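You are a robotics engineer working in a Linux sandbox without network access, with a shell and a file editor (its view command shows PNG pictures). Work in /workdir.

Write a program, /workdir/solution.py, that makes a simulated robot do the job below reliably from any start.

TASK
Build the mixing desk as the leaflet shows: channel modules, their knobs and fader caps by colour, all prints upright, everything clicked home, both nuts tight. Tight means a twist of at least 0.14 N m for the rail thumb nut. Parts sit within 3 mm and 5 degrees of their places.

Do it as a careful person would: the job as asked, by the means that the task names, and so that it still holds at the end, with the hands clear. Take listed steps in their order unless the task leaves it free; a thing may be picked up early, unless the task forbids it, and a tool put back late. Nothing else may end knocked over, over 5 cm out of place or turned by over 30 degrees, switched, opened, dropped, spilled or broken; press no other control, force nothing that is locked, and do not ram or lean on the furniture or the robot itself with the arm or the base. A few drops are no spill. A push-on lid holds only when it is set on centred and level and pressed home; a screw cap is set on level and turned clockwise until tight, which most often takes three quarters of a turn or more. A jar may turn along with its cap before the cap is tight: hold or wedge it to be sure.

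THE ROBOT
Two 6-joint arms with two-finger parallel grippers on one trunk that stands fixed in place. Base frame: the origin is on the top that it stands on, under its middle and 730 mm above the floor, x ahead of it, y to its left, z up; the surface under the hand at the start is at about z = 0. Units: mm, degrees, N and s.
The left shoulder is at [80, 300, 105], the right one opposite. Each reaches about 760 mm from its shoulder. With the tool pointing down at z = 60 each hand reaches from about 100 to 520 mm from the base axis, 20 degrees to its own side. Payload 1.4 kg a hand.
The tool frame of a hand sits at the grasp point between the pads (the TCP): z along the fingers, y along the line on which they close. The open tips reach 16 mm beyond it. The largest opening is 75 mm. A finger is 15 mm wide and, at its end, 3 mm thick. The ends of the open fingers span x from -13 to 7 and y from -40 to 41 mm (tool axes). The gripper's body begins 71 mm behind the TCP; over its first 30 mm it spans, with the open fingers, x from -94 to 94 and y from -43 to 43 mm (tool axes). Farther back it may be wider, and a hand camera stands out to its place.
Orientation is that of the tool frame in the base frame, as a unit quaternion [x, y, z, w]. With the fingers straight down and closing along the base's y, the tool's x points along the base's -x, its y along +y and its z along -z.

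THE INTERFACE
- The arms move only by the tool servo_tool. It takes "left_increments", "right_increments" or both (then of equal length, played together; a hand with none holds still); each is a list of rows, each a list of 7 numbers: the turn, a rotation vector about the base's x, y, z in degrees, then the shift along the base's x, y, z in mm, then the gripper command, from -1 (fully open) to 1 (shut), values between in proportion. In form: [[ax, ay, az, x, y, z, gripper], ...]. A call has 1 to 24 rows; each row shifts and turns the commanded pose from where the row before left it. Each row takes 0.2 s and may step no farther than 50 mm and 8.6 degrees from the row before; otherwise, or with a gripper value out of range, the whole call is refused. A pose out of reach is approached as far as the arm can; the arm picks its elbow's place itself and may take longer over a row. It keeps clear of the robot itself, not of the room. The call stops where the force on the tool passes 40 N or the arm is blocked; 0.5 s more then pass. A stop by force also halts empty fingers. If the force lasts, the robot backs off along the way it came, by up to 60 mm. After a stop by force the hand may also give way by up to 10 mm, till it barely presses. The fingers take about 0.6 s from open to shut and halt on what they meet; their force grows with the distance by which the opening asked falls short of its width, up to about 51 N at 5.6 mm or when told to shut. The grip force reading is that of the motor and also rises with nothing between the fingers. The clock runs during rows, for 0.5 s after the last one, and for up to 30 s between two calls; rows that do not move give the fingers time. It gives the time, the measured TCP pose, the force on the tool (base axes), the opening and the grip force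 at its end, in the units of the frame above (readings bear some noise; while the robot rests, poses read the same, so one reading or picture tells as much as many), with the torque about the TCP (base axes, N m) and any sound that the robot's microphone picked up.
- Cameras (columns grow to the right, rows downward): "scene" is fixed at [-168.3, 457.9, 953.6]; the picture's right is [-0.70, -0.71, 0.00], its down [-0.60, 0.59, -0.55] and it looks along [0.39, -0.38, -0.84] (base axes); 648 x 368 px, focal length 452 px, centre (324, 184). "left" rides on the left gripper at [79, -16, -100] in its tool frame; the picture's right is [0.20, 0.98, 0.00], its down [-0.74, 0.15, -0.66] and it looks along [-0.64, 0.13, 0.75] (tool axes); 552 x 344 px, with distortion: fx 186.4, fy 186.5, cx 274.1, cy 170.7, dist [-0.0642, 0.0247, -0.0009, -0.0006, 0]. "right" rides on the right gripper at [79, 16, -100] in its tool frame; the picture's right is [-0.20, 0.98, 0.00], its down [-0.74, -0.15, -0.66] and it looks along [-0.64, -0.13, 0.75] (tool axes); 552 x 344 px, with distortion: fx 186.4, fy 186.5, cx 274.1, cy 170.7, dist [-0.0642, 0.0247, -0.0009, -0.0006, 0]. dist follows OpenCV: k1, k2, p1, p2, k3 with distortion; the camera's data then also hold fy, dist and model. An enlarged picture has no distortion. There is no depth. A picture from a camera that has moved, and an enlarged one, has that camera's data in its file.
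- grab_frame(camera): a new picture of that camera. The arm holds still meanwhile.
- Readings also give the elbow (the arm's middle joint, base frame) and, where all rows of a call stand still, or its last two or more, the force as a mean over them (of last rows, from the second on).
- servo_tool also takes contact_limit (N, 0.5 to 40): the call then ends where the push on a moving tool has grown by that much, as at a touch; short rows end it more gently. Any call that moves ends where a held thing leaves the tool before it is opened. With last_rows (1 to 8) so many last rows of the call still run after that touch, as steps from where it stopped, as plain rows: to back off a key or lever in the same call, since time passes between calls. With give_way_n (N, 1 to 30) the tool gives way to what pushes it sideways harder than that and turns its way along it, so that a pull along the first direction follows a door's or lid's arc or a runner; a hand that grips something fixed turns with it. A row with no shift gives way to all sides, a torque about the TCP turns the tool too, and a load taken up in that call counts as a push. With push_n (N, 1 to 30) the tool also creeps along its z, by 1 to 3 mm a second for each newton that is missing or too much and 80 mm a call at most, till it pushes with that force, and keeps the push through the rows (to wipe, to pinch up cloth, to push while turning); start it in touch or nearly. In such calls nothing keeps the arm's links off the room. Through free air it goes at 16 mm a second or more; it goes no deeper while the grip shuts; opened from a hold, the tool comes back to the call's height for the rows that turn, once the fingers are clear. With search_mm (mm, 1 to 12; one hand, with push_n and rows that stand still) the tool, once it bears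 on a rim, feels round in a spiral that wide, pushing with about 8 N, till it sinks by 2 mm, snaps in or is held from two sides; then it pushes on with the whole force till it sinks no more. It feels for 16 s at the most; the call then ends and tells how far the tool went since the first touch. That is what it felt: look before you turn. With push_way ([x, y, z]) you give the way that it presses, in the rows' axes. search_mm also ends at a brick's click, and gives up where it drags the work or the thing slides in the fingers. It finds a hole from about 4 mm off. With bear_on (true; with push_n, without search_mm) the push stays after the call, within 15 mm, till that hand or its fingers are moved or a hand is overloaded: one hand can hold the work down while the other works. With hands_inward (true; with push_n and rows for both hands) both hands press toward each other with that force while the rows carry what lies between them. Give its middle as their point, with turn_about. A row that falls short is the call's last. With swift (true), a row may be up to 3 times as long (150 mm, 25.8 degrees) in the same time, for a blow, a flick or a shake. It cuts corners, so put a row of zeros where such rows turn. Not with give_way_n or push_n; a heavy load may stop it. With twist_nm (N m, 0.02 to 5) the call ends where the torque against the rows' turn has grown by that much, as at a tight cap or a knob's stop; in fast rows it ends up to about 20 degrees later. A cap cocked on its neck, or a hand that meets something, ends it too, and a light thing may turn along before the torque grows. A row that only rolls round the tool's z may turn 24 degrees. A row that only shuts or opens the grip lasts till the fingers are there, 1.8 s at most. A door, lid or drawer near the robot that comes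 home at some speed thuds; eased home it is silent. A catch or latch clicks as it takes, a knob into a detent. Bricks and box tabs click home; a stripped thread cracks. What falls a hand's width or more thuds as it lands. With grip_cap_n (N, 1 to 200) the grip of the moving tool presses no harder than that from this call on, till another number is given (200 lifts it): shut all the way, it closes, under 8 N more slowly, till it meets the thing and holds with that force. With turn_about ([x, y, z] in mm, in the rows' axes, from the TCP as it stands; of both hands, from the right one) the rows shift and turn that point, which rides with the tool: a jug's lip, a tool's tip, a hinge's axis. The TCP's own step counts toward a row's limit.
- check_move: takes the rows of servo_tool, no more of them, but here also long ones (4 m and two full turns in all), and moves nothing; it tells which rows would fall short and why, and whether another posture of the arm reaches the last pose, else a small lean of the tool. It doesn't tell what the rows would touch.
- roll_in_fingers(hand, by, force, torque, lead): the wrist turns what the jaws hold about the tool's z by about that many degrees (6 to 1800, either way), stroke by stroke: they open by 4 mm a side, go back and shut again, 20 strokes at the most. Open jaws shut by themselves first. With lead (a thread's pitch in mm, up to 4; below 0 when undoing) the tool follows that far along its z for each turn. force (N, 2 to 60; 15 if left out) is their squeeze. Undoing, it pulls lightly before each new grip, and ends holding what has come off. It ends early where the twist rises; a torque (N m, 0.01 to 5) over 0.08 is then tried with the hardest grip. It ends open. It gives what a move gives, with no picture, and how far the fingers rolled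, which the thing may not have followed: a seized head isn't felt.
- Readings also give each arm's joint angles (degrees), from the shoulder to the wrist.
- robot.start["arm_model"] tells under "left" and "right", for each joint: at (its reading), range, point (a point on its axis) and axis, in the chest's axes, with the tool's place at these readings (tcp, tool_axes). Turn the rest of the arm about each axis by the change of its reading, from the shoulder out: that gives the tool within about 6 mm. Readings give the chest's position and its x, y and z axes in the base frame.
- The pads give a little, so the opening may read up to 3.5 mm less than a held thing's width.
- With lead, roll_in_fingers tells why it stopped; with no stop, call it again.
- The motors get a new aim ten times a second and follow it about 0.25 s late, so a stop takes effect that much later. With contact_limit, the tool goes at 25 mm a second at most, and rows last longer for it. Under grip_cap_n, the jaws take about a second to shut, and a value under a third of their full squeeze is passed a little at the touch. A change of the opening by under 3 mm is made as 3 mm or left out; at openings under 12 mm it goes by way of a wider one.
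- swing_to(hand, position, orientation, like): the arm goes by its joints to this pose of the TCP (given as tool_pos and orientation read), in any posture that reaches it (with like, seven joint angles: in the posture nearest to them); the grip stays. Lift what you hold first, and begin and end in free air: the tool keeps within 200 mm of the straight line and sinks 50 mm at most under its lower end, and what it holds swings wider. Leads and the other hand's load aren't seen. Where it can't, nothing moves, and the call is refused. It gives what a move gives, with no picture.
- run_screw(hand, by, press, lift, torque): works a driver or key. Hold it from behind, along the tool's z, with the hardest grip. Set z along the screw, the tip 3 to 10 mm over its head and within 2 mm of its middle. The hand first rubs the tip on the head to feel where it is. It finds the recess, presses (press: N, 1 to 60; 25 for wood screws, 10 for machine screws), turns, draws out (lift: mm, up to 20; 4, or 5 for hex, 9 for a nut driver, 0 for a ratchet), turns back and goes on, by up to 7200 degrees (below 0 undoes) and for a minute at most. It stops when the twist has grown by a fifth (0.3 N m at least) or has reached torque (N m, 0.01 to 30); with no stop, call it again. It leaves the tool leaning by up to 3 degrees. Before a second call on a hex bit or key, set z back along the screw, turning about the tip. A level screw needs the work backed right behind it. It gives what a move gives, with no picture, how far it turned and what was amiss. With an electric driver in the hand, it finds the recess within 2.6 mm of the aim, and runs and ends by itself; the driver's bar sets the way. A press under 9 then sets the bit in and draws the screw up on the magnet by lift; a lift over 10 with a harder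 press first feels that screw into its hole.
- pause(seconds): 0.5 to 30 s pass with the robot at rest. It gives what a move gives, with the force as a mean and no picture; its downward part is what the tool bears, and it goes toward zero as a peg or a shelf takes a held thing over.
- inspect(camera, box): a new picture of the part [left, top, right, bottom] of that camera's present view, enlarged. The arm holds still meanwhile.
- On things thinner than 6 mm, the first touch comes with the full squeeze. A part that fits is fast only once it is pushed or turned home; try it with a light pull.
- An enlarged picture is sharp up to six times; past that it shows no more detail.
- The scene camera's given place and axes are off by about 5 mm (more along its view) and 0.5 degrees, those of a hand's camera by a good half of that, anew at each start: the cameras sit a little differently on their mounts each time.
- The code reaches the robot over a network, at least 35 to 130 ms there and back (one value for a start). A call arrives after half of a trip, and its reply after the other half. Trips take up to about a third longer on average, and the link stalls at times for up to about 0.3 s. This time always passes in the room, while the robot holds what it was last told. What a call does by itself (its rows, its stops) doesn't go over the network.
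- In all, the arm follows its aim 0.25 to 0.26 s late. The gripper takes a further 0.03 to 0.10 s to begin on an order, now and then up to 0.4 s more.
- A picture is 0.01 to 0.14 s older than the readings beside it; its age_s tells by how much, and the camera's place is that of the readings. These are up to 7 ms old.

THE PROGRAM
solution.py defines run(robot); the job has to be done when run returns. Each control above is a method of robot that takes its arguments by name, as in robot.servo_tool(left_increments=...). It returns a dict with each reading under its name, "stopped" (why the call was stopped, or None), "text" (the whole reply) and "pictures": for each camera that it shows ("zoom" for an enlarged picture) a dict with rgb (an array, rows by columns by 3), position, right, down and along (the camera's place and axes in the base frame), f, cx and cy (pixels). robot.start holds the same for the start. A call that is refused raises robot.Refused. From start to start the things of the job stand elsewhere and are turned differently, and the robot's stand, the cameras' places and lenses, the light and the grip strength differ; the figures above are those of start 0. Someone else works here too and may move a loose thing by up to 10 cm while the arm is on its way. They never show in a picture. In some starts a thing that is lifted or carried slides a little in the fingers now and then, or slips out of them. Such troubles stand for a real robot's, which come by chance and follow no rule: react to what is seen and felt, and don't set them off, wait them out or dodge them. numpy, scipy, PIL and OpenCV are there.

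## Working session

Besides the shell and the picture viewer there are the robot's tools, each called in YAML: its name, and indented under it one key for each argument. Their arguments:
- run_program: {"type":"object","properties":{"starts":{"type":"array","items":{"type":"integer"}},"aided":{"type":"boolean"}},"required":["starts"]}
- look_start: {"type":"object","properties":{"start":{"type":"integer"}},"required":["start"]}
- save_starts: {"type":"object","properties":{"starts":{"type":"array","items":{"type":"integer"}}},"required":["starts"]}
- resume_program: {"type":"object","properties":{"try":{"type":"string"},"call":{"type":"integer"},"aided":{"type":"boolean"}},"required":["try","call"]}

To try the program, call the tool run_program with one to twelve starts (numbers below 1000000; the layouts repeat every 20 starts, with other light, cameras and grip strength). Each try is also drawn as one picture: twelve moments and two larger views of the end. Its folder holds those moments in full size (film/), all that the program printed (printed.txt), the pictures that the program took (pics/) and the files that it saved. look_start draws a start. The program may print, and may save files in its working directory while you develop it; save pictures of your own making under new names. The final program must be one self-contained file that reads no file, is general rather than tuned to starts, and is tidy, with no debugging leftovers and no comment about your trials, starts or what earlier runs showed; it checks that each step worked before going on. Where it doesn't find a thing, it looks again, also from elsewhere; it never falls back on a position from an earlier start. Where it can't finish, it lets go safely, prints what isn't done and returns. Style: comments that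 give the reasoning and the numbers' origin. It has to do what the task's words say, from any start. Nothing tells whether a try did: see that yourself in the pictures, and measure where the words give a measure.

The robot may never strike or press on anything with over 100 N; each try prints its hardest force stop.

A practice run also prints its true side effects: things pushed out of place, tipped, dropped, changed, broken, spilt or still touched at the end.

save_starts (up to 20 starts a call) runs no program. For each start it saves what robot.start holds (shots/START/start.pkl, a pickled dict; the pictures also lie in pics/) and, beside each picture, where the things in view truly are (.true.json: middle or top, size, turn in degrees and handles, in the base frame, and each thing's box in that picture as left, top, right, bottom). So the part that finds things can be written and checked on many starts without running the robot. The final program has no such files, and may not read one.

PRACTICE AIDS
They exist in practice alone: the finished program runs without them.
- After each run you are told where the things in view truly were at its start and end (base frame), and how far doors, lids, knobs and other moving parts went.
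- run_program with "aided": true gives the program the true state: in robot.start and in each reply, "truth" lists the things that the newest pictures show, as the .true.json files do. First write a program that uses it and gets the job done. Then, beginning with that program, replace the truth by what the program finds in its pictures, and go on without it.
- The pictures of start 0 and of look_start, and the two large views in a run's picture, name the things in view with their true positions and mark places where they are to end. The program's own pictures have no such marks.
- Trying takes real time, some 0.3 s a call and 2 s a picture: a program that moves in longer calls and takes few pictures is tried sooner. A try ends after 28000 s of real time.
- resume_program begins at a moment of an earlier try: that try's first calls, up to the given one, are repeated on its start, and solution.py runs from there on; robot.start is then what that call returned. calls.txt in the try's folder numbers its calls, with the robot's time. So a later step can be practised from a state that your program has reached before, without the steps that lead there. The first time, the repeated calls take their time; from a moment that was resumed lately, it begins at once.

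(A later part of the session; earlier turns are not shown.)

```bash
cd /workdir; cat src/30_vision.py src/45_parts.py
```

```text
# --------------------------------------------------------------------------
# Fitting shapes to pictures by their edges
# --------------------------------------------------------------------------

# Edge strength is the step in brightness per pixel over the brightness itself.
# Grain gives about 0.01, a clean edge 0.05 to 0.4.
CLEAR_EDGE = 0.05
# Blur and lighting make a part look larger or smaller by this much (mm) all round.
SIZE_DOUBT = 0.1

Edges = namedtuple("Edges", "pixel across gain points hue light loose weight length")
Fit = namedtuple("Fit", "T score length information covariance")
CHANCE = np.random.default_rng(0).standard_normal((500, 6))

# Range of hue (degrees) and least saturation of each paint. The table's wood
# has a hue of about 35 and a saturation of up to 0.5.
TONES = {"red": (-20, 13, 0.45), "orange": (13, 32, 0.62), "yellow": (39, 66, 0.53),
         "green": (95, 170, 0.3), "blue": (200, 245, 0.36)}


def tones(rgb):
    """For each paint, which pixels of a picture have it."""
    hue, saturation, value = cv2.split(cv2.cvtColor(rgb, cv2.COLOR_RGB2HSV))
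    return {name: ((hue - low) % 360 < high - low) & (saturation > least) & (value > 35)
            for name, (low, high, least) in TONES.items()}


class View:
    """A picture, the camera's pose and the (shape, pose) pairs that may hide things in it."""

    def __init__(self, picture, T, blockers=()):
        self.T, self.blockers = T, list(blockers)
        self.focal = np.array([picture["f"], picture.get("fy", picture["f"])])
        # The given centre counts from the picture's corner, arrays from a pixel's middle.
        self.centre = np.array([picture["cx"], picture["cy"]]) - 0.5
        self.dist = picture.get("dist", np.zeros(5))
        self.rgb = cv2.GaussianBlur(picture["rgb"].astype(np.float32), (0, 0), 0.6)
        self.size = np.array(self.rgb.shape[1::-1])

    @property
    def eye(self):
        return place(self.T)

    def tones(self):
        return tones(self.rgb)

    def taken(self):
        """A mask of the known parts, with a margin."""
        solids = [(s, T) for shape, T in self.blockers if shape.marks for s in shape.solids]
        return cv2.dilate(self.covered((s, T) for s, T in solids if s.hue.any()), disc(4))

    def project(self, points):
        """Pixels of points; those behind the camera land far outside the picture."""
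        local = (points - self.eye) @ self.T[:3, :3]
        depth = np.maximum(local[..., 2], 1e-3)
        x, y = (np.clip(local[..., k] / depth, -3, 3) for k in (0, 1))
        k1, k2, p1, p2, k3 = self.dist
        r = x * x + y * y
        bulge = 1 + r * (k1 + r * (k2 + r * k3))
        bent = [x * bulge + 2 * p1 * x * y + p2 * (r + 2 * x * x),
                y * bulge + 2 * p2 * x * y + p1 * (r + 2 * y * y)]
        return np.stack(bent, -1) * self.focal + self.centre

    def rays(self, pixels):
        K = np.array([[self.focal[0], 0, self.centre[0]], [0, self.focal[1], self.centre[1]],
                      [0, 0, 1]])
        flat = cv2.undistortPoints(np.reshape(pixels, (-1, 1, 2)).astype(float), K, self.dist)
        return unit(np.c_[flat[:, 0], np.ones(len(flat))] @ self.T[:3, :3].T)

    def inside(self, pixels, border=3):
        return ((pixels > border) & (pixels < self.size - 1 - border)).all(-1)

    def colours(self, pixels):
        """The colours at a two-dimensional array of pixels."""
        return cv2.remap(self.rgb, pixels.astype(np.float32), None, cv2.INTER_CUBIC,
                         borderMode=cv2.BORDER_REPLICATE)

    def shows(self, points):
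        return self.inside(self.project(points)) & ~self.hidden(points)

    def paint(self, points):
        """The colours at those of the points that are in view."""
        column, row = np.rint(self.project(points[self.shows(points)])).astype(int).T
        return self.rgb[row, column]

    def hidden(self, points, others=()):
        hidden = np.zeros(len(points), bool)
        for shape, T in (*self.blockers, *others):
            back = inv(T)
            hidden |= shape.hides(apply(back, points), apply(back, self.eye), -0.15)
        return hidden

    def shows_well(self, points):
        """Which points are near, seen steeply enough and clear of the border and the hand."""
        around = points + 15 * np.array([X, Y, -X, -Y])[:, None]
        shown = self.inside(self.project(around), 10).all(0) & ~self.hidden(points)
        shown &= self.hidden(around.reshape(-1, 3) + 40 * Z).reshape(4, -1).sum(0) == 0
        return shown & (norm(self.eye - points) < 400) & (angle_between(self.eye - points, Z) < 52)

    def covered(self, solids):
        """A mask of the pixels that (solid, pose) pairs take up."""
        mask = np.zeros(self.size[::-1], np.uint8)
        for solid, T in solids:
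            points = apply(T, solid.hull)
            points = points[angle_between(points - self.eye, self.T[:3, 2]) < 80]
            if len(points):
                cv2.fillConvexPoly(mask, cv2.convexHull(self.project(points).astype(np.int32)), 1)
        return mask

    def edges(self, shape, T, others=()):
        """The points of a shape's outline, creases and marks that this picture shows."""
        eye = apply(inv(T), self.eye)
        way = unit(eye - shape.points)
        front1, front2 = dot(way, shape.n1), dot(way, shape.n2)
        rim = (front1 > 0) != (front2 > 0)
        flat = (np.minimum(front1, front2) > 0.12) & shape.sharp
        i = np.flatnonzero((rim | flat) & (shape.seen > 0))
        side = unit(np.cross(shape.along[i], way[i]))
        side *= np.sign(dot(side, shape.out[i]) + 1e-9)[:, None]
        local = shape.points[i] + shape.soft[i, None] * np.where(rim[i, None], side, shape.out[i])
        keep = self.inside(self.project(apply(T, local)))
        keep[keep] = ~shape.hides(local[keep], eye, -0.15, shape.owner[i[keep]])
        keep[keep] = ~self.hidden(apply(T, local[keep]), others)
        i, points, side = i[keep], apply(T, local[keep]), side[keep] @ T[:3, :3].T
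        pixel = self.project(points)
        rates = np.stack([self.project(points + 0.1 * e) - pixel for e in np.eye(3)], -1) * 10
        tangent = unit(dot(rates, (shape.along[i] @ T[:3, :3].T)[:, None]))
        across = tangent[:, ::-1] * [1, -1]
        gain = (rates * across[..., None]).sum(1)
        sign = np.sign(dot(gain, side))[:, None]
        crease, mark = ~rim[i] & (shape.owner[i] >= 0), shape.owner[i] < 0
        hue = shape.hue[i] * ~crease[:, None]
        # Any step counts where nothing is known about the two sides, and a little otherwise.
        known = (norm(hue) > 0) | (shape.light[i] != 0)
        loose = np.where(known, np.where(mark, 0, 0.25), 1)
        weight = shape.seen[i] * np.where(crease, 0.3, 1)
        return Edges(pixel, across * sign, gain * sign, points, hue, shape.light[i], loose, weight,
                     shape.length[i])

    def responses(self, edges, offsets):
        """How much the picture looks like each edge at the offsets (px) across it."""
        step = offsets[1] - offsets[0]
        pixels = edges.pixel[:, None] + edges.across[:, None] * offsets[:, None]
        beside = edges.across[:, None, ::-1] * [1, -1]
        profile = sum(self.colours(pixels + k * beside) for k in (-1.2, 0, 1.2)) / 3
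        change = gaussian_filter1d(profile, 0.7 / step, axis=1, order=1, mode="nearest") / step
        level = gaussian_filter1d(profile.mean(-1), 3 / step, axis=1, mode="nearest") + 20
        light = change.mean(-1)
        # Shade scales a colour; what is left of the change is one of hue.
        tint = change - profile * (light / (profile.mean(-1) + 1))[..., None]
        wanted = -1.5 * dot(tint, edges.hue[:, None]) - light * edges.light[:, None]
        anything = np.sqrt(light ** 2 + 2 * dot(tint, tint))
        return (np.maximum(wanted, 0) + edges.loose[:, None] * anything) / level


def clarity(response):
    return response ** 2 / (response ** 2 + (CLEAR_EDGE / 2) ** 2)


def nearest_edges(view, edges, reach):
    """Offset (px) and clarity of the best edge within reach of each expected one."""
    offsets = np.arange(-reach - 2, reach + 2.01, 0.5)
    R = view.responses(edges, offsets)
    before, here, after = R[:, :-2], R[:, 1:-1], R[:, 2:]
    peak = (here >= before) & (here > after) & (abs(offsets[1:-1]) <= reach)
    worth = peak * np.sqrt(here) * np.exp(-0.5 * (offsets[1:-1] / reach) ** 2)
    rows, k = np.arange(len(R)), worth.argmax(1)
    a, b, c = before[rows, k], here[rows, k], after[rows, k]
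    fine = np.clip(0.25 * (c - a) / (2 * b - a - c + 1e-9), -0.5, 0.5)
    return offsets[k + 1] + fine, clarity(b) * peak[rows, k]


def weakest_side(view, shape, T):
    """The least share of edges met among those that face one way. Furniture offers
    long straight edges, but seldom ones that close all round."""
    edges = view.edges(shape, T)
    met = nearest_edges(view, edges, 2 + round(0.2 * np.median(norm(edges.gain))))[1]
    facing = np.maximum(edges.across @ circle(1, 0, sides=12)[:, :2].T, 0) ** 6
    length = edges.weight * edges.length
    return (((length * met) @ facing + 2) / (length @ facing + 2)).min()


def slopes(edges, pivot):
    """Pixels by which each edge moves across itself for a unit of each part of a step."""
    return np.c_[np.radians(np.cross(edges.points - pivot, edges.gain)), edges.gain]


def leeway(turn, shift):
    """Standard deviations of a step, as a matrix that scales six unit variables."""
    return np.diag(np.r_[np.broadcast_to(turn, 3), np.broadcast_to(shift, 3)].astype(float))


def search(view, edges, pivot, spread):
    """The step within the spread that lays most edges on the picture's, and their share.

    Edges are taken to move only across themselves, so one strip of pixels for
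    each serves all guesses. The guesses close in on the best in five rounds.
    """
    edges = Edges(*(column[::1 + len(edges.pixel) // 300] for column in edges))
    J = slopes(edges, pivot) @ spread
    sway = np.median(norm(J))
    reach = int(np.clip(3 * sway + 3, 5, 60))
    R = clarity(view.responses(edges, np.arange(-reach, reach + 1.0)))
    best, rows = np.zeros(6), np.arange(len(R))
    for width in (1.2, 0.7, 0.4, 0.2, 0.1):
        slack = max(0.35 * width * sway, 0.6)
        blurred = gaussian_filter1d(maximum_filter1d(R, 1 + 2 * int(slack / 2), axis=1), slack, 1)
        guesses = np.vstack([best, best + width * CHANCE])
        k = np.clip(np.rint(guesses @ J.T).astype(int) + reach, 0, 2 * reach)
        worth = blurred[rows, k] @ edges.weight * np.exp(-0.008 * dot(guesses, guesses))
        best = guesses[worth.argmax()]
    return best, worth.max() / edges.weight.sum()


def merit(found):
    """Edges met speak for a fit, edges missed against it."""
    return (found.score - 0.35) * found.length


def fit(items, view, spread, pivot=None, rough=True):
    """Move the (shape, pose) pairs as one until their edges lie on the picture's.

    The spread (see leeway) says how far from the given pose the truth may be.
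    Returns the first pair's new pose, the share of edges met, their length and,
    for a step about the pivot, the picture's information and the covariance left.
    """
    shape, T = items[0]
    pivot = apply(T, shape.centre) if pivot is None else pivot
    z, result = np.zeros(6), None
    for reach in (None, None, 3, 2, 1.5) if rough else (3, 2, 1.5):
        step = spread @ z
        moved = [(s, nudge(step, pivot) @ P) for s, P in items]
        each = [view.edges(*item, moved[:k] + moved[k + 1:]) for k, item in enumerate(moved)]
        edges = Edges(*(np.concatenate(column) for column in zip(*each)))
        if len(edges.pixel) < 12:
            return Fit(T, 0.0, 0.0, np.zeros((6, 6)), spread @ spread.T)
        if reach is None:
            narrow = 0.4 if z.any() else 1.0
            z = z + narrow * search(view, edges, pivot + step[3:], narrow * spread)[0]
            continue
        # The models are true to about 0.15 mm, which is more than a pixel when zoomed in.
        scale = np.maximum(1, 0.2 * norm(edges.gain))
        offset, clear = nearest_edges(view, edges, reach * round(np.median(scale)))
        # A seventh unknown lets the whole be a little larger or smaller than its model.
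        G = slopes(edges, pivot + step[3:])
        swell = SIZE_DOUBT * dot(edges.gain, edges.points - pivot - step[3:]) / shape.radius
        J, left = np.c_[G @ spread, swell], offset
        # Neighbouring points share their errors: a picture counts as some 60 at most.
        trust = edges.weight * clear * 60 / (60 + len(G)) / (0.5 * scale) ** 2
        for width in (reach, reach / 2, reach / 3):
            w = trust / (1 + (left / (width * scale)) ** 2)
            doubt = inv((J.T * w) @ J + np.eye(7))
            change = doubt @ (J.T @ (w * offset) - np.r_[z, 0])
            left = offset - J @ change
        z = z + change[:6]
        length = edges.weight * edges.length
        met = length @ (clear * np.exp(-0.5 * (left / scale) ** 2))
        result = Fit(nudge(spread @ z, pivot) @ T, met / length.sum(), length.sum(),
                     (G.T * w) @ G, spread @ doubt[:6, :6] @ spread.T)
    return result


# --------------------------------------------------------------------------
# The parts
# --------------------------------------------------------------------------

HALF_TURNS = (turn(X, 180), turn(Y, 180), turn(Z, 180))
# Between two pictures the camera's own pose is off by about this much.
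DRIFT = leeway(0.4, 1.0)

Holds = namedtuple("Holds", "T width cost")


def heighten(doubt, up, by, accuracy):
    """The likeliest step, and the covariance left, once a thing is found so much higher."""
    row = np.r_[0, 0, 0, up]
    gain = doubt @ row / (row @ doubt @ row + accuracy ** 2)
    return gain * by, doubt - np.outer(gain, row @ doubt)


class Part:
    """A part of the kit, its seat and what is known of where it is.

    Each kind sets:
    same      turns that leave it as it is
    alike     turns that leave only its body's outline about as it is
    rests     turns from upright into the ways it can lie on a flat top, best first
    stands    whether upright is one of these, or needs a rack or a lucky balance
    lean      how far off a rest it may be let go and still fall into it
    pinches   where to hold it: the point between the pads, their axis, the width, a cost
    depths    how far the fingertips may pass that point, each with a cost
    entry     the way from where it first meets its seat till it is home
    feet      the points that have to meet their holes
    snaps     whether it is a push fit
    thread    how much of the entry has to be screwed
    slides    how much of the entry it may slide by itself
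    """

    same, alike, rests = (HERE,), HALF_TURNS, (HERE,)
    holder, least_score, long, snaps, thread, slides = None, 0.62, False, True, 0, 0
    stands, lean, depths = True, 24, ((4, 0), (1.5, 0.5), (-1, 1.5))

    def __init__(self, name, shape, seat, tone="metal"):
        self.name, self.shape, self.seat, self.tone = name, shape, seat, tone
        self.skin = np.vstack([s.skin(4) for s in shape.solids])
        self.T, self.doubt, self.evidence, self.last_seen = None, None, None, np.zeros(3)
        # A nut is seated once it is on its stud, but done only when it is tight.
        self.seated = self.done = False
        self.layovers = 0

    @property
    def middle(self):
        return apply(self.T, self.shape.centre)

    @property
    def goal(self):
        """How far the hand has to be able to take it."""
        return at(0, 0, self.thread + self.slides) @ self.seat

    @property
    def lift(self):
        """How far to raise it, to be clear of its seat or of what it lay on."""
        return self.entry - self.thread - self.slides + 15

    @property
    def flips(self):
        middle = self.shape.centre
        return np.array([at(middle) @ R @ at(-middle) for R in (HERE, *self.alike)])

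    def holds(self):
        """Tool poses in its frame at which only the pads touch it, with widths and costs."""
        holds = []
        for middle, axis, width, cost in self.pinches:
            hand = hand_balls(round(width + 2), 1)
            sideways = at(middle) @ nudge(np.r_[swing(Y, axis), 0, 0, 0])
            for flip, angle, (depth, toll) in itertools.product(
                    (0,) if isinstance(self, Round) else (0, 180), range(0, 360, 10), self.depths):
                T = sideways @ turn(Y, angle) @ turn(Z, flip) @ at(0, 0, depth - TIP)
                if (self.shape.gaps(apply(T, hand[:, :3])) - hand[:, 3] / 2).min() > -0.5:
                    holds.append((T, width, cost + toll))
        return Holds(*(np.array(column) for column in zip(*holds)))

    def lying(self, R, middle):
        """Its pose when so turned, with its middle above a point of a flat top."""
        T = R @ at(-self.shape.centre)
        return at(middle[:2], middle[2] - apply(T, self.skin)[:, 2].min()) @ T

    def credible(self, view, found, share=0.35):
        """Whether a fit is good, with at least that share of the part's upper half in view."""
        points = apply(found.T, self.skin)
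        return (found.score > self.least_score
                and view.shows(points[points[:, 2] > points[:, 2].mean()]).mean() > share)

    def marked_down(self, view, found):
        """The fit with a lower score, by how much of its paint lies outside its outline."""
        if self.tone not in TONES or found.score < self.least_score:
            return found
        scale = view.focal[0] / norm(apply(found.T, self.shape.centre) - view.eye)
        outside = 1 - view.covered((solid, found.T) for solid in self.shape.solids)
        away = cv2.distanceTransform(outside, cv2.DIST_L2, 3) / scale
        paint = view.tones[self.tone] & (away < 8) & ((away == 0) | (view.taken == 0))
        patches = cv2.connectedComponents(paint.view(np.uint8))[1]
        own = away[np.isin(patches, patches[paint & (away == 0)])]
        return found._replace(score=found.score * (1 - 2 * (own > 1.5).sum() / (len(own) + 1)))

    def wears_its_tone(self, view, T):
        inside = view.covered([(self.shape.solids[0], T)])
        colours = view.rgb[inside > 0]
        shares = {tone: mask.mean() for tone, mask in tones(colours[None]).items()}
        chief = max(shares, key=shares.get)
        if self.tone in shares:
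            return chief == self.tone and shares[chief] > 0.03
        around = np.median(view.rgb[cv2.dilate(inside, disc(12)) > inside].max(1))
        grey = np.ptp(colours, axis=1) < 0.28 * colours.max(1)
        black = (colours.max(1) < 0.6 * around).mean()
        return shares[chief] < 0.2 and (black > 0.15 if self.tone == "black" else
                                        black < 0.3 and grey.mean() > 0.4)

    def adopt(self, view, found, floor):
        """Begin anew from a first sighting."""
        self.T, self.doubt = found.T, leeway(5, 4) ** 2
        self.evidence = np.zeros(len(self.flips))
        # True sightings have a merit of 1.5 to 8 times the radius, shadows far less.
        if not self.study(view, floor) or self.evidence.max() < self.shape.radius:
            self.T = None

    def forget(self):
        self.last_seen, self.T = self.last_seen if self.T is None else self.middle, None

    def study(self, view, floor):
        """Add what a picture tells of its pose and of which way round it is."""
        spread = np.linalg.cholesky(self.doubt + DRIFT ** 2)
        first = self.T @ inv(self.flips[self.evidence.argmax()])
        fits = [self.marked_down(view, fit([(self.shape, first @ flip)], view, spread))
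                for flip in self.flips]
        if not self.credible(view, max(fits, key=merit)):
            return False
        self.evidence += [merit(found) for found in fits]
        best = fits[self.evidence.argmax()]
        self.T, self.doubt = best.T, best.covariance
        self.level()
        self.land(floor)
        return True

    @property
    def sure(self):
        """Whether its prints and holes have shown which way round it is: by 12 mm of edges."""
        return np.diff(np.sort(self.evidence)[-2:])[0] > 12

    def level(self):
        """Pictures tell a small part's lean to some degrees; that it lies flat tells more."""
        for axis in (*np.eye(3), *-np.eye(3)):
            lean = swing(self.T[:3, :3] @ axis, Z)
            level = nudge(np.r_[lean, 0, 0, 0], self.middle) @ self.T
            moved = norm(apply(level, self.skin) - apply(self.T, self.skin)).max()
            if self.T[2, :3] @ axis > 0 and moved < 1.5:
                self.T = level

    def land(self, floor):
        """Pictures tell little of its distance; that it lies on something tells more."""
        points = apply(self.T, self.skin)
        # The map makes things a little wider than they are.
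        below = np.min([floor.height_at(points + 2 * aside) for aside in (X, Y, -X, -Y)], 0)
        gap = (points[:, 2] - below).min()
        if abs(gap) < 4.5:
            step, self.doubt = heighten(self.doubt, Z, -gap, 1.0)
            self.T = nudge(step, self.middle) @ self.T


class Module(Part):
    # On a flat top it leans on its card; on its side it can be held only ahead of the card.
    rests, stands, lean, long = (HERE, *turn(X, (32.5, -32.5, 90, -90))), False, 16, True
    pinches = [((x, 0, 10), Y, 34.6, abs(x) / 30) for x in (-24, 0, 24)]
    pinches += [((x, 0, 9.85), Z, 19.7, 2) for x in (-50, 51)]
    entry, feet = CARD_DEPTH, [(x, 0, -CARD_DEPTH) for x in (-35, 35)]


class Rail(Part):
    same, alike, rests = (HERE, turn(Z, 180)), (turn(Y, 90),), (HERE, turn(Y, 90))
    lean, long, depths = 32, True, ((4, 0), (0, 0.3), (-3.5, 1))
    pinches = [((0, y, 10), axis, width, abs(y) / 15)
               for y in (-20, 0, 20) for axis, width in ((X, 18), (Z, 20))]
    entry, feet, snaps = STUD_HEIGHT - TAB_HEIGHT, [(0, y, 0) for y in (-52, 52)], False
    # The fingertips may meet the modules before it is quite down.
    slides = 7


class Round(Part):
    same, alike = turn(Z, np.arange(0, 360, 15)), (turn(X, 180),)
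    rests, feet = turn(X, (0, 90, 180)), [(0, 0, 0)]


class Knob(Round):
    entry = SHAFT_HEIGHT - KNOB_GAP

    @property
    def pinches(self):
        return [(self.shape.centre, Y, 2 * norm(self.shape.corners[:, :2]).mean(), 0)]


class Nut(Round):
    # It tips over its collar's edge at 40 degrees.
    lean, pinches = 16, [((0, 0, 9.2), Y, 21.8, 0)]
    entry, snaps, thread = STUD_HEIGHT - TAB_HEIGHT - RAIL_HEIGHT, False, 6


class Aerial(Round):
    rests, stands, holder = turn(X, (0, 90)), False, at(AERIAL_BLOCK, BLOCK_TOP)
    pinches = [((0, 0, z), Y, 13.8 - z / 16, z / 60) for z in (25, 45, 60)]
    entry, feet = PLUG_DEPTH, [(0, 0, -PLUG_DEPTH)]


class Cap(Part):
    same, alike = (HERE, turn(Z, 180)), turn(X, (90, 180, 270))
    rests = (HERE, turn(X, 90), turn(Y, 90), turn(X, 180))
    pinches = [((0, 0, 8), Y, 15.6, 0), ((0, 0, 8), X, 23.6, 0.3), ((0, 0, 8), Z, 16, 1)]
    entry, feet = TANG_HEIGHT - CAP_GAP, [(x, 0, 0) for x in (-4, 4)]


class Battery(Part):
    rests = (HERE, *turn(Y, (33, -33, 90, -90)), *turn(X, (90, -90, 180)))
    stands, lean = False, 8
    # Lengthwise it leaves only 2.5 mm to each open finger.
    pinches = [((0, y, 14), X, 33.8, abs(y) / 30) for y in (-14, 0, 14)]
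    pinches += [((0, 0, 13), Y, 70, 2)] + [((0, y, 13), Z, 26, 3) for y in (-29, 29)]
    entry, feet = CARD_DEPTH, [(0, y, -CARD_DEPTH) for y in (-20, 20)]


class Meter(Part):
    rests = (HERE, *turn(X, (23, -23, 90, -90)), *turn(Y, (90, -90, 180)))
    stands, lean = False, 16
    pinches = [((0, 0, 12), X, 38, 0), ((0, 0, 12), Y, 52, 0.3)]
    entry, feet = CARD_DEPTH, [(x, 0, -CARD_DEPTH) for x in (-14, 14)]


def kit():
    """All parts, in the leaflet's order."""
    modules = [Module(f"{c} module", module_shape(c), at(SLOTS[c], 0), c) for c in PAINTS]
    rail = Rail("rail", rail_shape(), at(np.mean(STUDS, 0), TAB_HEIGHT))
    nut = nut_shape()
    nuts = [Nut(f"{side} nut", nut, at(stud, TAB_HEIGHT + RAIL_HEIGHT))
            for side, stud in zip(("left", "right"), STUDS)]
    knobs = [Knob(f"{m.tone} knob", knob_shape((8.9, 8.1), 17, 6.95, PAINTS[m.tone]),
                  m.seat @ at(GAIN_X, 0, MODULE_HEIGHT + KNOB_GAP), m.tone) for m in modules]
    caps = [Cap(f"{m.tone} fader cap", cap_shape(m.tone),
                m.seat @ at(FADER_X, 0, MODULE_HEIGHT + CAP_GAP), m.tone) for m in modules]
    master = Knob("master knob", knob_shape((17.2, 16), 20, 13.6, light=0), at(MASTER_SHAFT, KNOB_GAP))
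    # It is all mirror: its flanks take on the grey of the board.
    master.least_score = 0.5
    return [*modules, rail, *nuts, *knobs, *caps,
            Battery("battery", battery_shape(), at(BATTERY_SLOT, 0), "orange"),
            Meter("meter", meter_shape(), at(METER_SLOT, 0), "black"), master,
            Knob("phones knob", knob_shape((11.8, 10.9), 17, 9.25), at(PHONES_SHAFT, KNOB_GAP),
                 "black"),
            Aerial("aerial", aerial_shape(), at(AERIAL_SOCKET, 0.5), "black")]
```

```bash
cd /workdir; cat src/60_planner.py src/35_room.py; sed -n 60,148p src/20_shapes.py
```

```text
# --------------------------------------------------------------------------
# Choosing how to hold a part, and where to put it down for a better hold
# --------------------------------------------------------------------------

# Each open finger stands so far off the part. The hand comes in and leaves along its
# fingers by BACK.
FINGER_GAP, BACK = 4.5, 35.0

# Putting a part down on the way costs this much, and as much more each further time.
LAYOVER = 3
# The cost taken for a lie from which no hold leads straight to the seat.
DEAD_END = 18

Plan = namedtuple("Plan", "cost arm tool width direct", defaults=(False,))
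NO_PLAN = Plan(np.inf, None, None, None)


def open_for(width):
    return np.minimum(np.rint(width + 2 * FINGER_GAP), WIDEST)


def way_out(part, holds):
    """How far the hand has to draw back till its tips have left the part."""
    return np.maximum(BACK, TIP + 8 - apply(inv(holds), part.shape.corners)[..., 2].min(-1))


def backed(tools, by):
    moved = tools.copy()
    moved[..., :3, 3] -= np.asarray(by)[..., None] * tools[..., :3, 2]
    return moved


class Planner(Scout):
    """Costs are on one scale: 1 is as bad as a hand that leans by 30 degrees."""

    def __init__(self, robot, parts):
        super().__init__(robot, parts)
        # The arm that holds a part, if any.
        self.arm = None

    @property
    def reserve(self):
        """Millimetres and degrees kept in hand while it is not known how the part will sit."""
        return 0 if self.arm else 1.5

    def posture_cost(self, arm, tools, *others):
        """The cost of tool poses, if the arm reaches them and the others that go with them."""
        q = np.array([arm.joints(T) for T in (tools, *others)])
        spare, lean = spare_range(q).min(0), angle_between(tools[..., :3, 2], -Z)
        # A stretched elbow turns far for a small step outwards.
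        cost = ((lean / 30) ** 2 + (np.maximum(8 - spare, 0) / 6) ** 2
                + (np.maximum(60 - q[..., 2].min(0), 0) / 20) ** 2)
        return np.where((spare > self.reserve) & (lean < 68 - self.reserve), cost, np.inf)

    def crowding(self, arm, room, tools, widths):
        """The cost of how near the open hand comes to other things."""
        gaps, openings = np.zeros(len(tools)), open_for(widths)
        for opening in np.unique(openings):
            these = openings == opening
            gaps[these] = arm.clearance(room, arm.joints(tools[these]),
                                        hand_balls(opening, arm.sign))
        return np.where(gaps > self.reserve - 2, (np.maximum(8 - gaps, 0) / 4) ** 2, np.inf)

    def site(self, arm, room, part, T, holds, toll=0):
        """For each hold, the least cost of having the part at T, and the tool's pose for it.

        There the hand comes and goes both empty and, from above, with the part.
        """
        tools = T @ np.array(part.same)[:, None] @ holds.T
        away = backed(tools, way_out(part, holds.T))
        cost = self.posture_cost(arm, tools, away, at(0, 0, part.lift) @ tools) + toll
        # The clearance takes longest, so only the easiest postures are tried for it.
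        order = np.argsort(cost, None)[:np.isfinite(cost).sum()]
        result = np.full(cost.shape, np.inf)
        for batch in np.array_split(order, range(150, len(order), 150)):
            k = np.unravel_index(batch, cost.shape)
            result[k] = cost[k] + np.maximum(*(self.crowding(arm, room, poses[k], holds.width[k[1]])
                                               for poses in (tools, away)))
            if len(batch) and cost[k][-1] > result.min() + 4:
                break
        turns = result.argmin(0), np.arange(len(holds.T))
        return result[turns], tools[turns]

    def seating(self, arm, room, part, holds):
        """The same for its seat. There a leaning hand pushes less truly, and the camera should
        have a quarter of the desk in the half of its picture that the hand leaves free."""
        tools = part.goal @ np.array(part.same)[:, None] @ holds.T
        x, y, z = np.moveaxis(apply(inv(tools @ arm.mount), DESK_TOP[::7]), -1, 0)
        shown = ((abs(x) < 1.3 * z) & (-0.9 * z < y) & (y < 0.2 * z)).mean(-1)
        steep = np.maximum(angle_between(tools[..., :3, 2], -Z) - 30, 0)
        toll = 2 * np.maximum(1 - 4 * shown, 0) + (steep / 13) ** 2
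        return self.site(arm, room, part, part.goal, holds, toll)

    def direct(self, part, T, rooms, seatings):
        """The best way to take the part from a pose straight to its seat."""
        plans = []
        for arm, room, toll in zip(self.arms, rooms, seatings):
            cost, tools = self.site(arm, room, part, T, part.holds, toll)
            k = cost.argmin()
            plans.append(Plan(cost[k], arm, tools[k], part.holds.width[k], True))
        return min(plans, key=lambda plan: plan.cost)

    def attitudes(self, arm, part, hold, width):
        """For each rest, the best way to let go of it: cost, rest, and the tool's pose with
        the part's middle over the origin and all just clear of the plane z = 0."""
        hand = hand_balls(open_for(width), arm.sign)
        for rest in part.rests[not part.stands:]:
            options = []
            for same, lean in itertools.product(part.same, range(0, part.lean + 1, 8)):
                T = part.lying(rest @ same, np.zeros(3))
                middle = apply(T, part.shape.centre)
                upright = swing((T @ hold)[:3, 2], -Z)
                if norm(upright) - lean > 64:
                    continue
                leaned = nudge(np.r_[unit(upright) * min(lean, norm(upright)), 0, 0, 0], middle) @ T
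                rise = max(1 - apply(leaned, part.skin)[:, 2].min(),
                           2 - (apply(leaned @ hold, hand[:, :3])[:, 2] - hand[:, 3]).min())
                options.append(((max(norm(upright) - lean, 0) / 35) ** 2 + (lean / 20) ** 2
                                + (rise / 6) ** 2, T, at(0, 0, rise) @ leaned @ hold))
            if options:
                yield min(options, key=lambda option: option[0])

    def onward(self, part, lying, moves, seatings):
        """For each move of a lying part, about what it would then cost to take it to its seat."""
        tools, costs = lying @ np.array(part.same)[:, None] @ part.holds.T, []
        for arm, toll in zip(self.arms, seatings):
            rating = toll + (angle_between(tools[..., :3, 2], -Z) / 25) ** 2
            k = np.unravel_index(np.argsort(rating, None)[:36:3], rating.shape)
            costs.append(self.posture_cost(arm, moves[:, None] @ tools[k]) + toll[k[1]])
        return np.hstack(costs).min(1)

    def spots(self, arm, room, part, lying, tool, width, seatings):
        """Free, flat places to let go in that attitude, as costs and moves from the origin.
        Those come first from which the way on is easy."""
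        points = np.mgrid[-280:120:25, -560:561:25, :1].reshape(3, -1).T.astype(float)
        points[:, 2] = room.height_at(points)
        points = points[(points[:, 2] <= BOARD + 1) & (room.gaps(points + 16 * Z, np.zeros(1)) > 24)]
        moves = np.array([at(point) for point in points])[:, None] @ turn(Z, np.arange(0, 360, 30))
        moves = moves.reshape(-1, 4, 4)
        tools = moves @ tool
        cost = self.posture_cost(arm, tools, backed(tools, BACK), at(0, 0, part.lift) @ tools)
        cost += ((norm((place(moves) - place(arm.stand))[:, :2]) - 330) / 200) ** 2
        best = np.argsort(cost)[:min(np.isfinite(cost).sum(), 1200)]
        onward = np.minimum(self.onward(part, lying, moves[best], seatings), DEAD_END)
        # Leave room for the fingers all round, and for a part that tumbles or rolls.
        outline = apply(lying, part.skin)[::5] * (1, 1, 0)
        outline = np.vstack([outline, outline + 14 * unit(outline)])
        for k in best[np.argsort(cost[best] + onward)]:
            if np.ptp(room.height_at(apply(moves[k], outline))) < 1:
                crowding = self.crowding(arm, room, tools[k][None], np.array([width]))[0]
                if np.isfinite(crowding):
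                    yield cost[k] + crowding / 4, moves[k]

    def layover(self, arm, part, hold, width, rooms, seatings):
        """Where to put down a part so held that the next hold serves better."""
        room, best = rooms[self.arms.index(arm)], NO_PLAN
        for cost, lying, tool in sorted(self.attitudes(arm, part, hold, width), key=lambda a: a[0]):
            cost += LAYOVER * (part.layovers + 1)
            spots = self.spots(arm, room, part, lying, tool, width, seatings)
            for more, move in itertools.islice(spots, 0, 16 * (cost < best.cost), 5):
                # Failing a way on to the seat, a lie nearer to upright is a gain.
                if cost + more < best.cost:
                    onward = min(self.direct(part, move @ lying, rooms, seatings).cost,
                                 DEAD_END + angle_between(lying[:3, 2], Z) / 6)
                    if cost + more + onward < best.cost:
                        best = Plan(cost + more + onward, arm, move @ tool, width)
        return best

    def outlook(self, part, whim):
        """Each arm's room, and its costs of seating the part by each hold. With a whim, chance
        has a say, so that a hold that has failed is not chosen again and again."""
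        rooms = [self.room(arm, but=part) for arm in self.arms]
        return rooms, [self.seating(arm, room, part, part.holds)[0] + part.holds.cost
                       + whim * self.chance.exponential(1, len(part.holds.T))
                       for arm, room in zip(self.arms, rooms)]

    def choose(self, part, whim):
        """The arm and the tool's pose to pick the part up with."""
        rooms, seatings = self.outlook(part, whim)
        best, holds = self.direct(part, part.T, rooms, seatings), part.holds
        if best.cost < LAYOVER * (part.layovers + 1) + 2:
            return best
        offers = []
        for arm, room in zip(self.arms, rooms):
            toll = holds.cost + whim * self.chance.exponential(1, len(holds.T))
            cost, tools = self.site(arm, room, part, part.T, holds, toll)
            for k in np.argsort(cost)[:min(24, np.isfinite(cost).sum())]:
                # A first, quick rating: by how far from upright the part would then lie.
                gains = [more + angle_between(lying[:3, 2], Z) / 15
                         for more, lying, _ in self.attitudes(arm, part, holds.T[k], holds.width[k])]
                offers.append((cost[k] + min(gains, default=np.inf), cost[k], arm, tools[k], k))
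        for _, cost, arm, tool, k in sorted(offers, key=lambda offer: offer[0])[:3]:
            cost += self.layover(arm, part, holds.T[k], holds.width[k], rooms, seatings).cost
            if cost < best.cost:
                best = Plan(cost, arm, tool, holds.width[k])
        if not np.isfinite(best.cost):
            raise Setback("no hand can get at it")
        return best


# --------------------------------------------------------------------------
# What is in the way
# --------------------------------------------------------------------------

def disc(radius):
    return cv2.getStructuringElement(cv2.MORPH_ELLIPSE, (2 * radius + 1, 2 * radius + 1))


def at_height(eye, rays, z):
    return eye + rays * ((z - eye[2]) / np.minimum(rays[..., 2:], -1e-3))


class Room:
    """The height of everything on the table, as a map of 2 mm cells."""

    CELL, CORNER, CELLS = 2.0, np.array([-520.0, -900.0]), np.array([450, 900])
    # The map is also kept with everything grown sideways by so many cells.
    GROWTH = np.array([0, 1, 2, 4, 7, 12, 20, 28, 36])

    def __init__(self, items, under=None):
        self.height = under.height.copy() if under else np.full(self.CELLS, TABLE, np.float32)
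        for shape, T in items:
            for solid in shape.solids:
                self.add(solid, T)

    def cells(self, points):
        index = np.rint((points[..., :2] - self.CORNER) / self.CELL).astype(int)
        return tuple(np.moveaxis(np.clip(index, 0, self.CELLS - 1), -1, 0))

    def add(self, solid, T):
        corners = apply(T, solid.corners)
        rows, columns = (np.arange(index[0], index[1] + 1) for index in
                         self.cells(np.array([corners.min(0) - 4, corners.max(0) + 4])))
        normals = solid.normals @ T[:3, :3].T
        # Half a cell is added sideways, so that thin things fall on one.
        offsets = solid.offsets + normals @ place(T) + norm(normals[:, :2]) * self.CELL / 2
        x, y = self.CORNER[0] + self.CELL * rows, self.CORNER[1] + self.CELL * columns
        rise = np.where(abs(normals[:, 2]) < 1e-6, 1e-6, normals[:, 2])
        z = (offsets - x[:, None, None] * normals[:, 0] - y[:, None] * normals[:, 1]) / rise
        top, bottom = z[..., rise > 0].min(-1), z[..., rise < 0].max(-1)
        window = np.ix_(rows, columns)
        self.height[window] = np.maximum(self.height[window], np.where(top > bottom, top, TABLE))

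    def height_at(self, points):
        return self.height[self.cells(points)]

    def grown(self):
        maps = [self.height]
        for by in np.diff(self.GROWTH):
            maps.append(cv2.dilate(maps[-1], disc(by)))
        return np.stack(maps, -1)

    def gaps(self, points, radii):
        """The clearance of balls. Heights are known better than places and count double."""
        above = (points[..., 2] - radii).astype(np.float32)[..., None]
        beside = ((self.GROWTH + 0.5) * self.CELL - radii[:, None]).astype(np.float32)
        return np.minimum(2 * (above - self.grown[self.cells(points)]), beside).max(-1)

    def ground(self, eye, ray, rise):
        """The height of what a thing lies on whose middle is on the ray, so far above it."""
        points = at_height(eye, ray, np.arange(60, TABLE - 1, -2)[:, None] + rise)
        heights = self.height_at(points)
        height = heights[np.argmax(heights >= points[:, 2] - rise - 0.1)]
        # Parts lie between the racks' bars and beside the block rather than on them.
        return height if height > BLOCK_TOP + 1 else min(height, BOARD)

    def shows(self, points, eyes):
        """Whether nothing stands between points and eyes, but for the first 20 mm."""
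        way = eyes - points
        ray = np.linspace(points + 20 * unit(way), points + 0.8 * way, 40)
        return (ray[..., 2] > self.height_at(ray)).all(0)
def desk_shape():
    solids = [box((-110.6, 108.5), (-142, 142), (BOARD, 0), seen=0.3)]
    for y in ((142.7, 152), (-150.9, -140.2)):
        solids.append(box((-112.5, 108.5), y, (BOARD, 1.3), 1.5, hue=WOOD, seen=0.3))
    solids += [drum((2.8, 2.8), (0, STUD_HEIGHT), middle, 12) for middle in STUDS]
    solids += shaft(MASTER_SHAFT, 0) + shaft(PHONES_SHAFT, 0)
    marks = [patch((-103.4, SLOTS[c][1]), (12.4, 35.4), 0, PAINTS[c]) for c in PAINTS]
    frames = [(middle, (77.7, 10.2)) for middle in SLOTS.values()]
    for middle, size in frames + [(BATTERY_SLOT, (10.2, 48)), (METER_SLOT, (36.2, 10.2))]:
        marks += [patch(middle, size, 0, light=1),
                  patch(middle, np.subtract(size, 6.4), 0, light=-1)]
    marks += [Mark(circle(6.9, 0.5, AERIAL_SOCKET), light=1), bore(3.4, 0.5, AERIAL_SOCKET)]
    return Shape(solids, marks, 3)


def board_shape():
    """The board that the desk is fixed to, with the aerial's block and the racks' bars."""
    solids = [box((-166.7, 344), (-348.6, 399), (TABLE, BOARD)),
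              box(*(span(middle, 28) for middle in AERIAL_BLOCK), (BOARD, BLOCK_TOP))]
    bars = [(-9, 10, (176, 402)), (90.7, 10, (176, 402)),
            (91.3, 7, (-340, -281)), (114.8, 7, (-340, -281))]
    solids += [box(span(x, width), y, (BOARD, RACK_TOP)) for x, width, y in bars]
    solids += [box((82, 128), span(y, 7), (BOARD, RACK_TOP)) for y in (-225, -189)]
    return Shape(solids, pitch=6)


def print_on(colour):
    """Hue and lightness of the print: black on yellow, white on the rest."""
    return (NO_HUE, -1) if colour == "yellow" else (-PAINTS[colour], 1)


def module_shape(colour):
    top = MODULE_HEIGHT
    solids = [box((-60, 60), (-17.3, 17.3), (0, top), 0.99, hue=PAINTS[colour]),
              box((60, 82), (-12, 12), (0, TAB_HEIGHT)), card(x=(-35, 35)),
              box(span(FADER_X, 7.8), (-1.05, 1.05), (top, top + TANG_HEIGHT))]
    marks = [patch((-23.8, 0), (55.5, 2.9), top, light=-1)]
    marks += [patch((-50.6 + 6.63 * k, y), (0.8, 5.6), top, *print_on(colour))
              for k in range(9) for y in (-8.9, 8.9)]
    return Shape(solids + shaft((GAIN_X, 0), top), marks, 3)


def rail_shape():
    holes = [bore(3.9, z, (0, y)) for z in (0, RAIL_HEIGHT) for y in (-52, 52)]
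    return Shape([box((-9, 9), (-98, 98), (0, RAIL_HEIGHT))], holes, 3)


def nut_shape():
    """A knurled drum on a narrower collar."""
    solids = [drum((10.9, 10.9), (3.9, 14.4)), drum((7, 7), (0, 3.9), seen=0.3)]
    return Shape(solids, [bore(3.2, 15), bore(3.2, 0)])


def knob_shape(radii, height, disc, hue=NO_HUE, light=1):
    """A fluted cone with a metal disc on top and the bore beneath."""
    marks = [Mark(circle(disc, height), -hue, light), bore(3.1, 0)]
    return Shape([drum(radii, (0, height - 0.7), hue=hue)], marks)


def cap_shape(colour):
    body = box((-11.8, 11.8), (-7.8, 7.8), (0, 16), 1.5, hue=PAINTS[colour])
    slot = Mark(rectangle(span(0, 9), span(0, 2.8), 0)[::-1], light=-1)
    return Shape([body], [patch((0, 0), (2.3, 14.1), 16, *print_on(colour)), slot], 1.5)


def battery_shape():
    """Its marks are the straight strokes of the word BATTERY."""
    stems = [(0.9, y, 9.3, y) for y in (26.4, 7.9, 0.7, -4.3, -12.4)]
    bars = [(8.6, 11.4, 8.6, -10), (5.1, -5.2, 5.1, -9.8), (1.6, -5.2, 1.6, -10)]
    word = strokes(26, 1.6, *stems, *bars, (0.9, 18.2, 9.3, 15.1, 0.9, 11.9),
                   (0.9, -22.8, 4.3, -22.8), (9.3, -19.7, 4.3, -22.8, 9.3, -25.9))
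    body = box((-16.9, 16.9), (-35, 35), (0, 26), 2, hue=ORANGE)
    return Shape([body, card(y=(-20.5, 6.5)), card(y=(9.5, 20.5))], word)


def meter_shape():
    """Its marks are the face, the scale with its red end, the needle and the letters VU."""
    marks = [patch((0, 0), (31.5, 45.1), 22, light=1),
             *strokes(22, 0.9, (1.3, 18, 5.5, 12, 7.8, 5.5, 8.4, 0, 7.3, -7.5),
                      (3.2, 17.2, -13.8, 4.2)),
             *strokes(22, 1.7, (7.3, -7.5, 5, -13, 1.4, -17.6), hue=PAINTS["red"]),
             *strokes(22, 1.2, (-5.8, 5.6, -11.8, 3.3, -5.8, 1),
                      (-5.8, -0.7, -11.2, -0.7, -11.2, -4.8, -5.8, -4.8))]
    return Shape([box((-19, 19), (-26, 26), (0, 22), 1.5), card(x=(-14.5, 14.5))], marks)


def aerial_shape():
    return Shape([drum((6.5, 4.6), (13.5, 74.5)), drum((6.5, 6.5), (0, 13.5)),
                  drum((3, 3), (-PLUG_DEPTH, 0), sides=12)])
```

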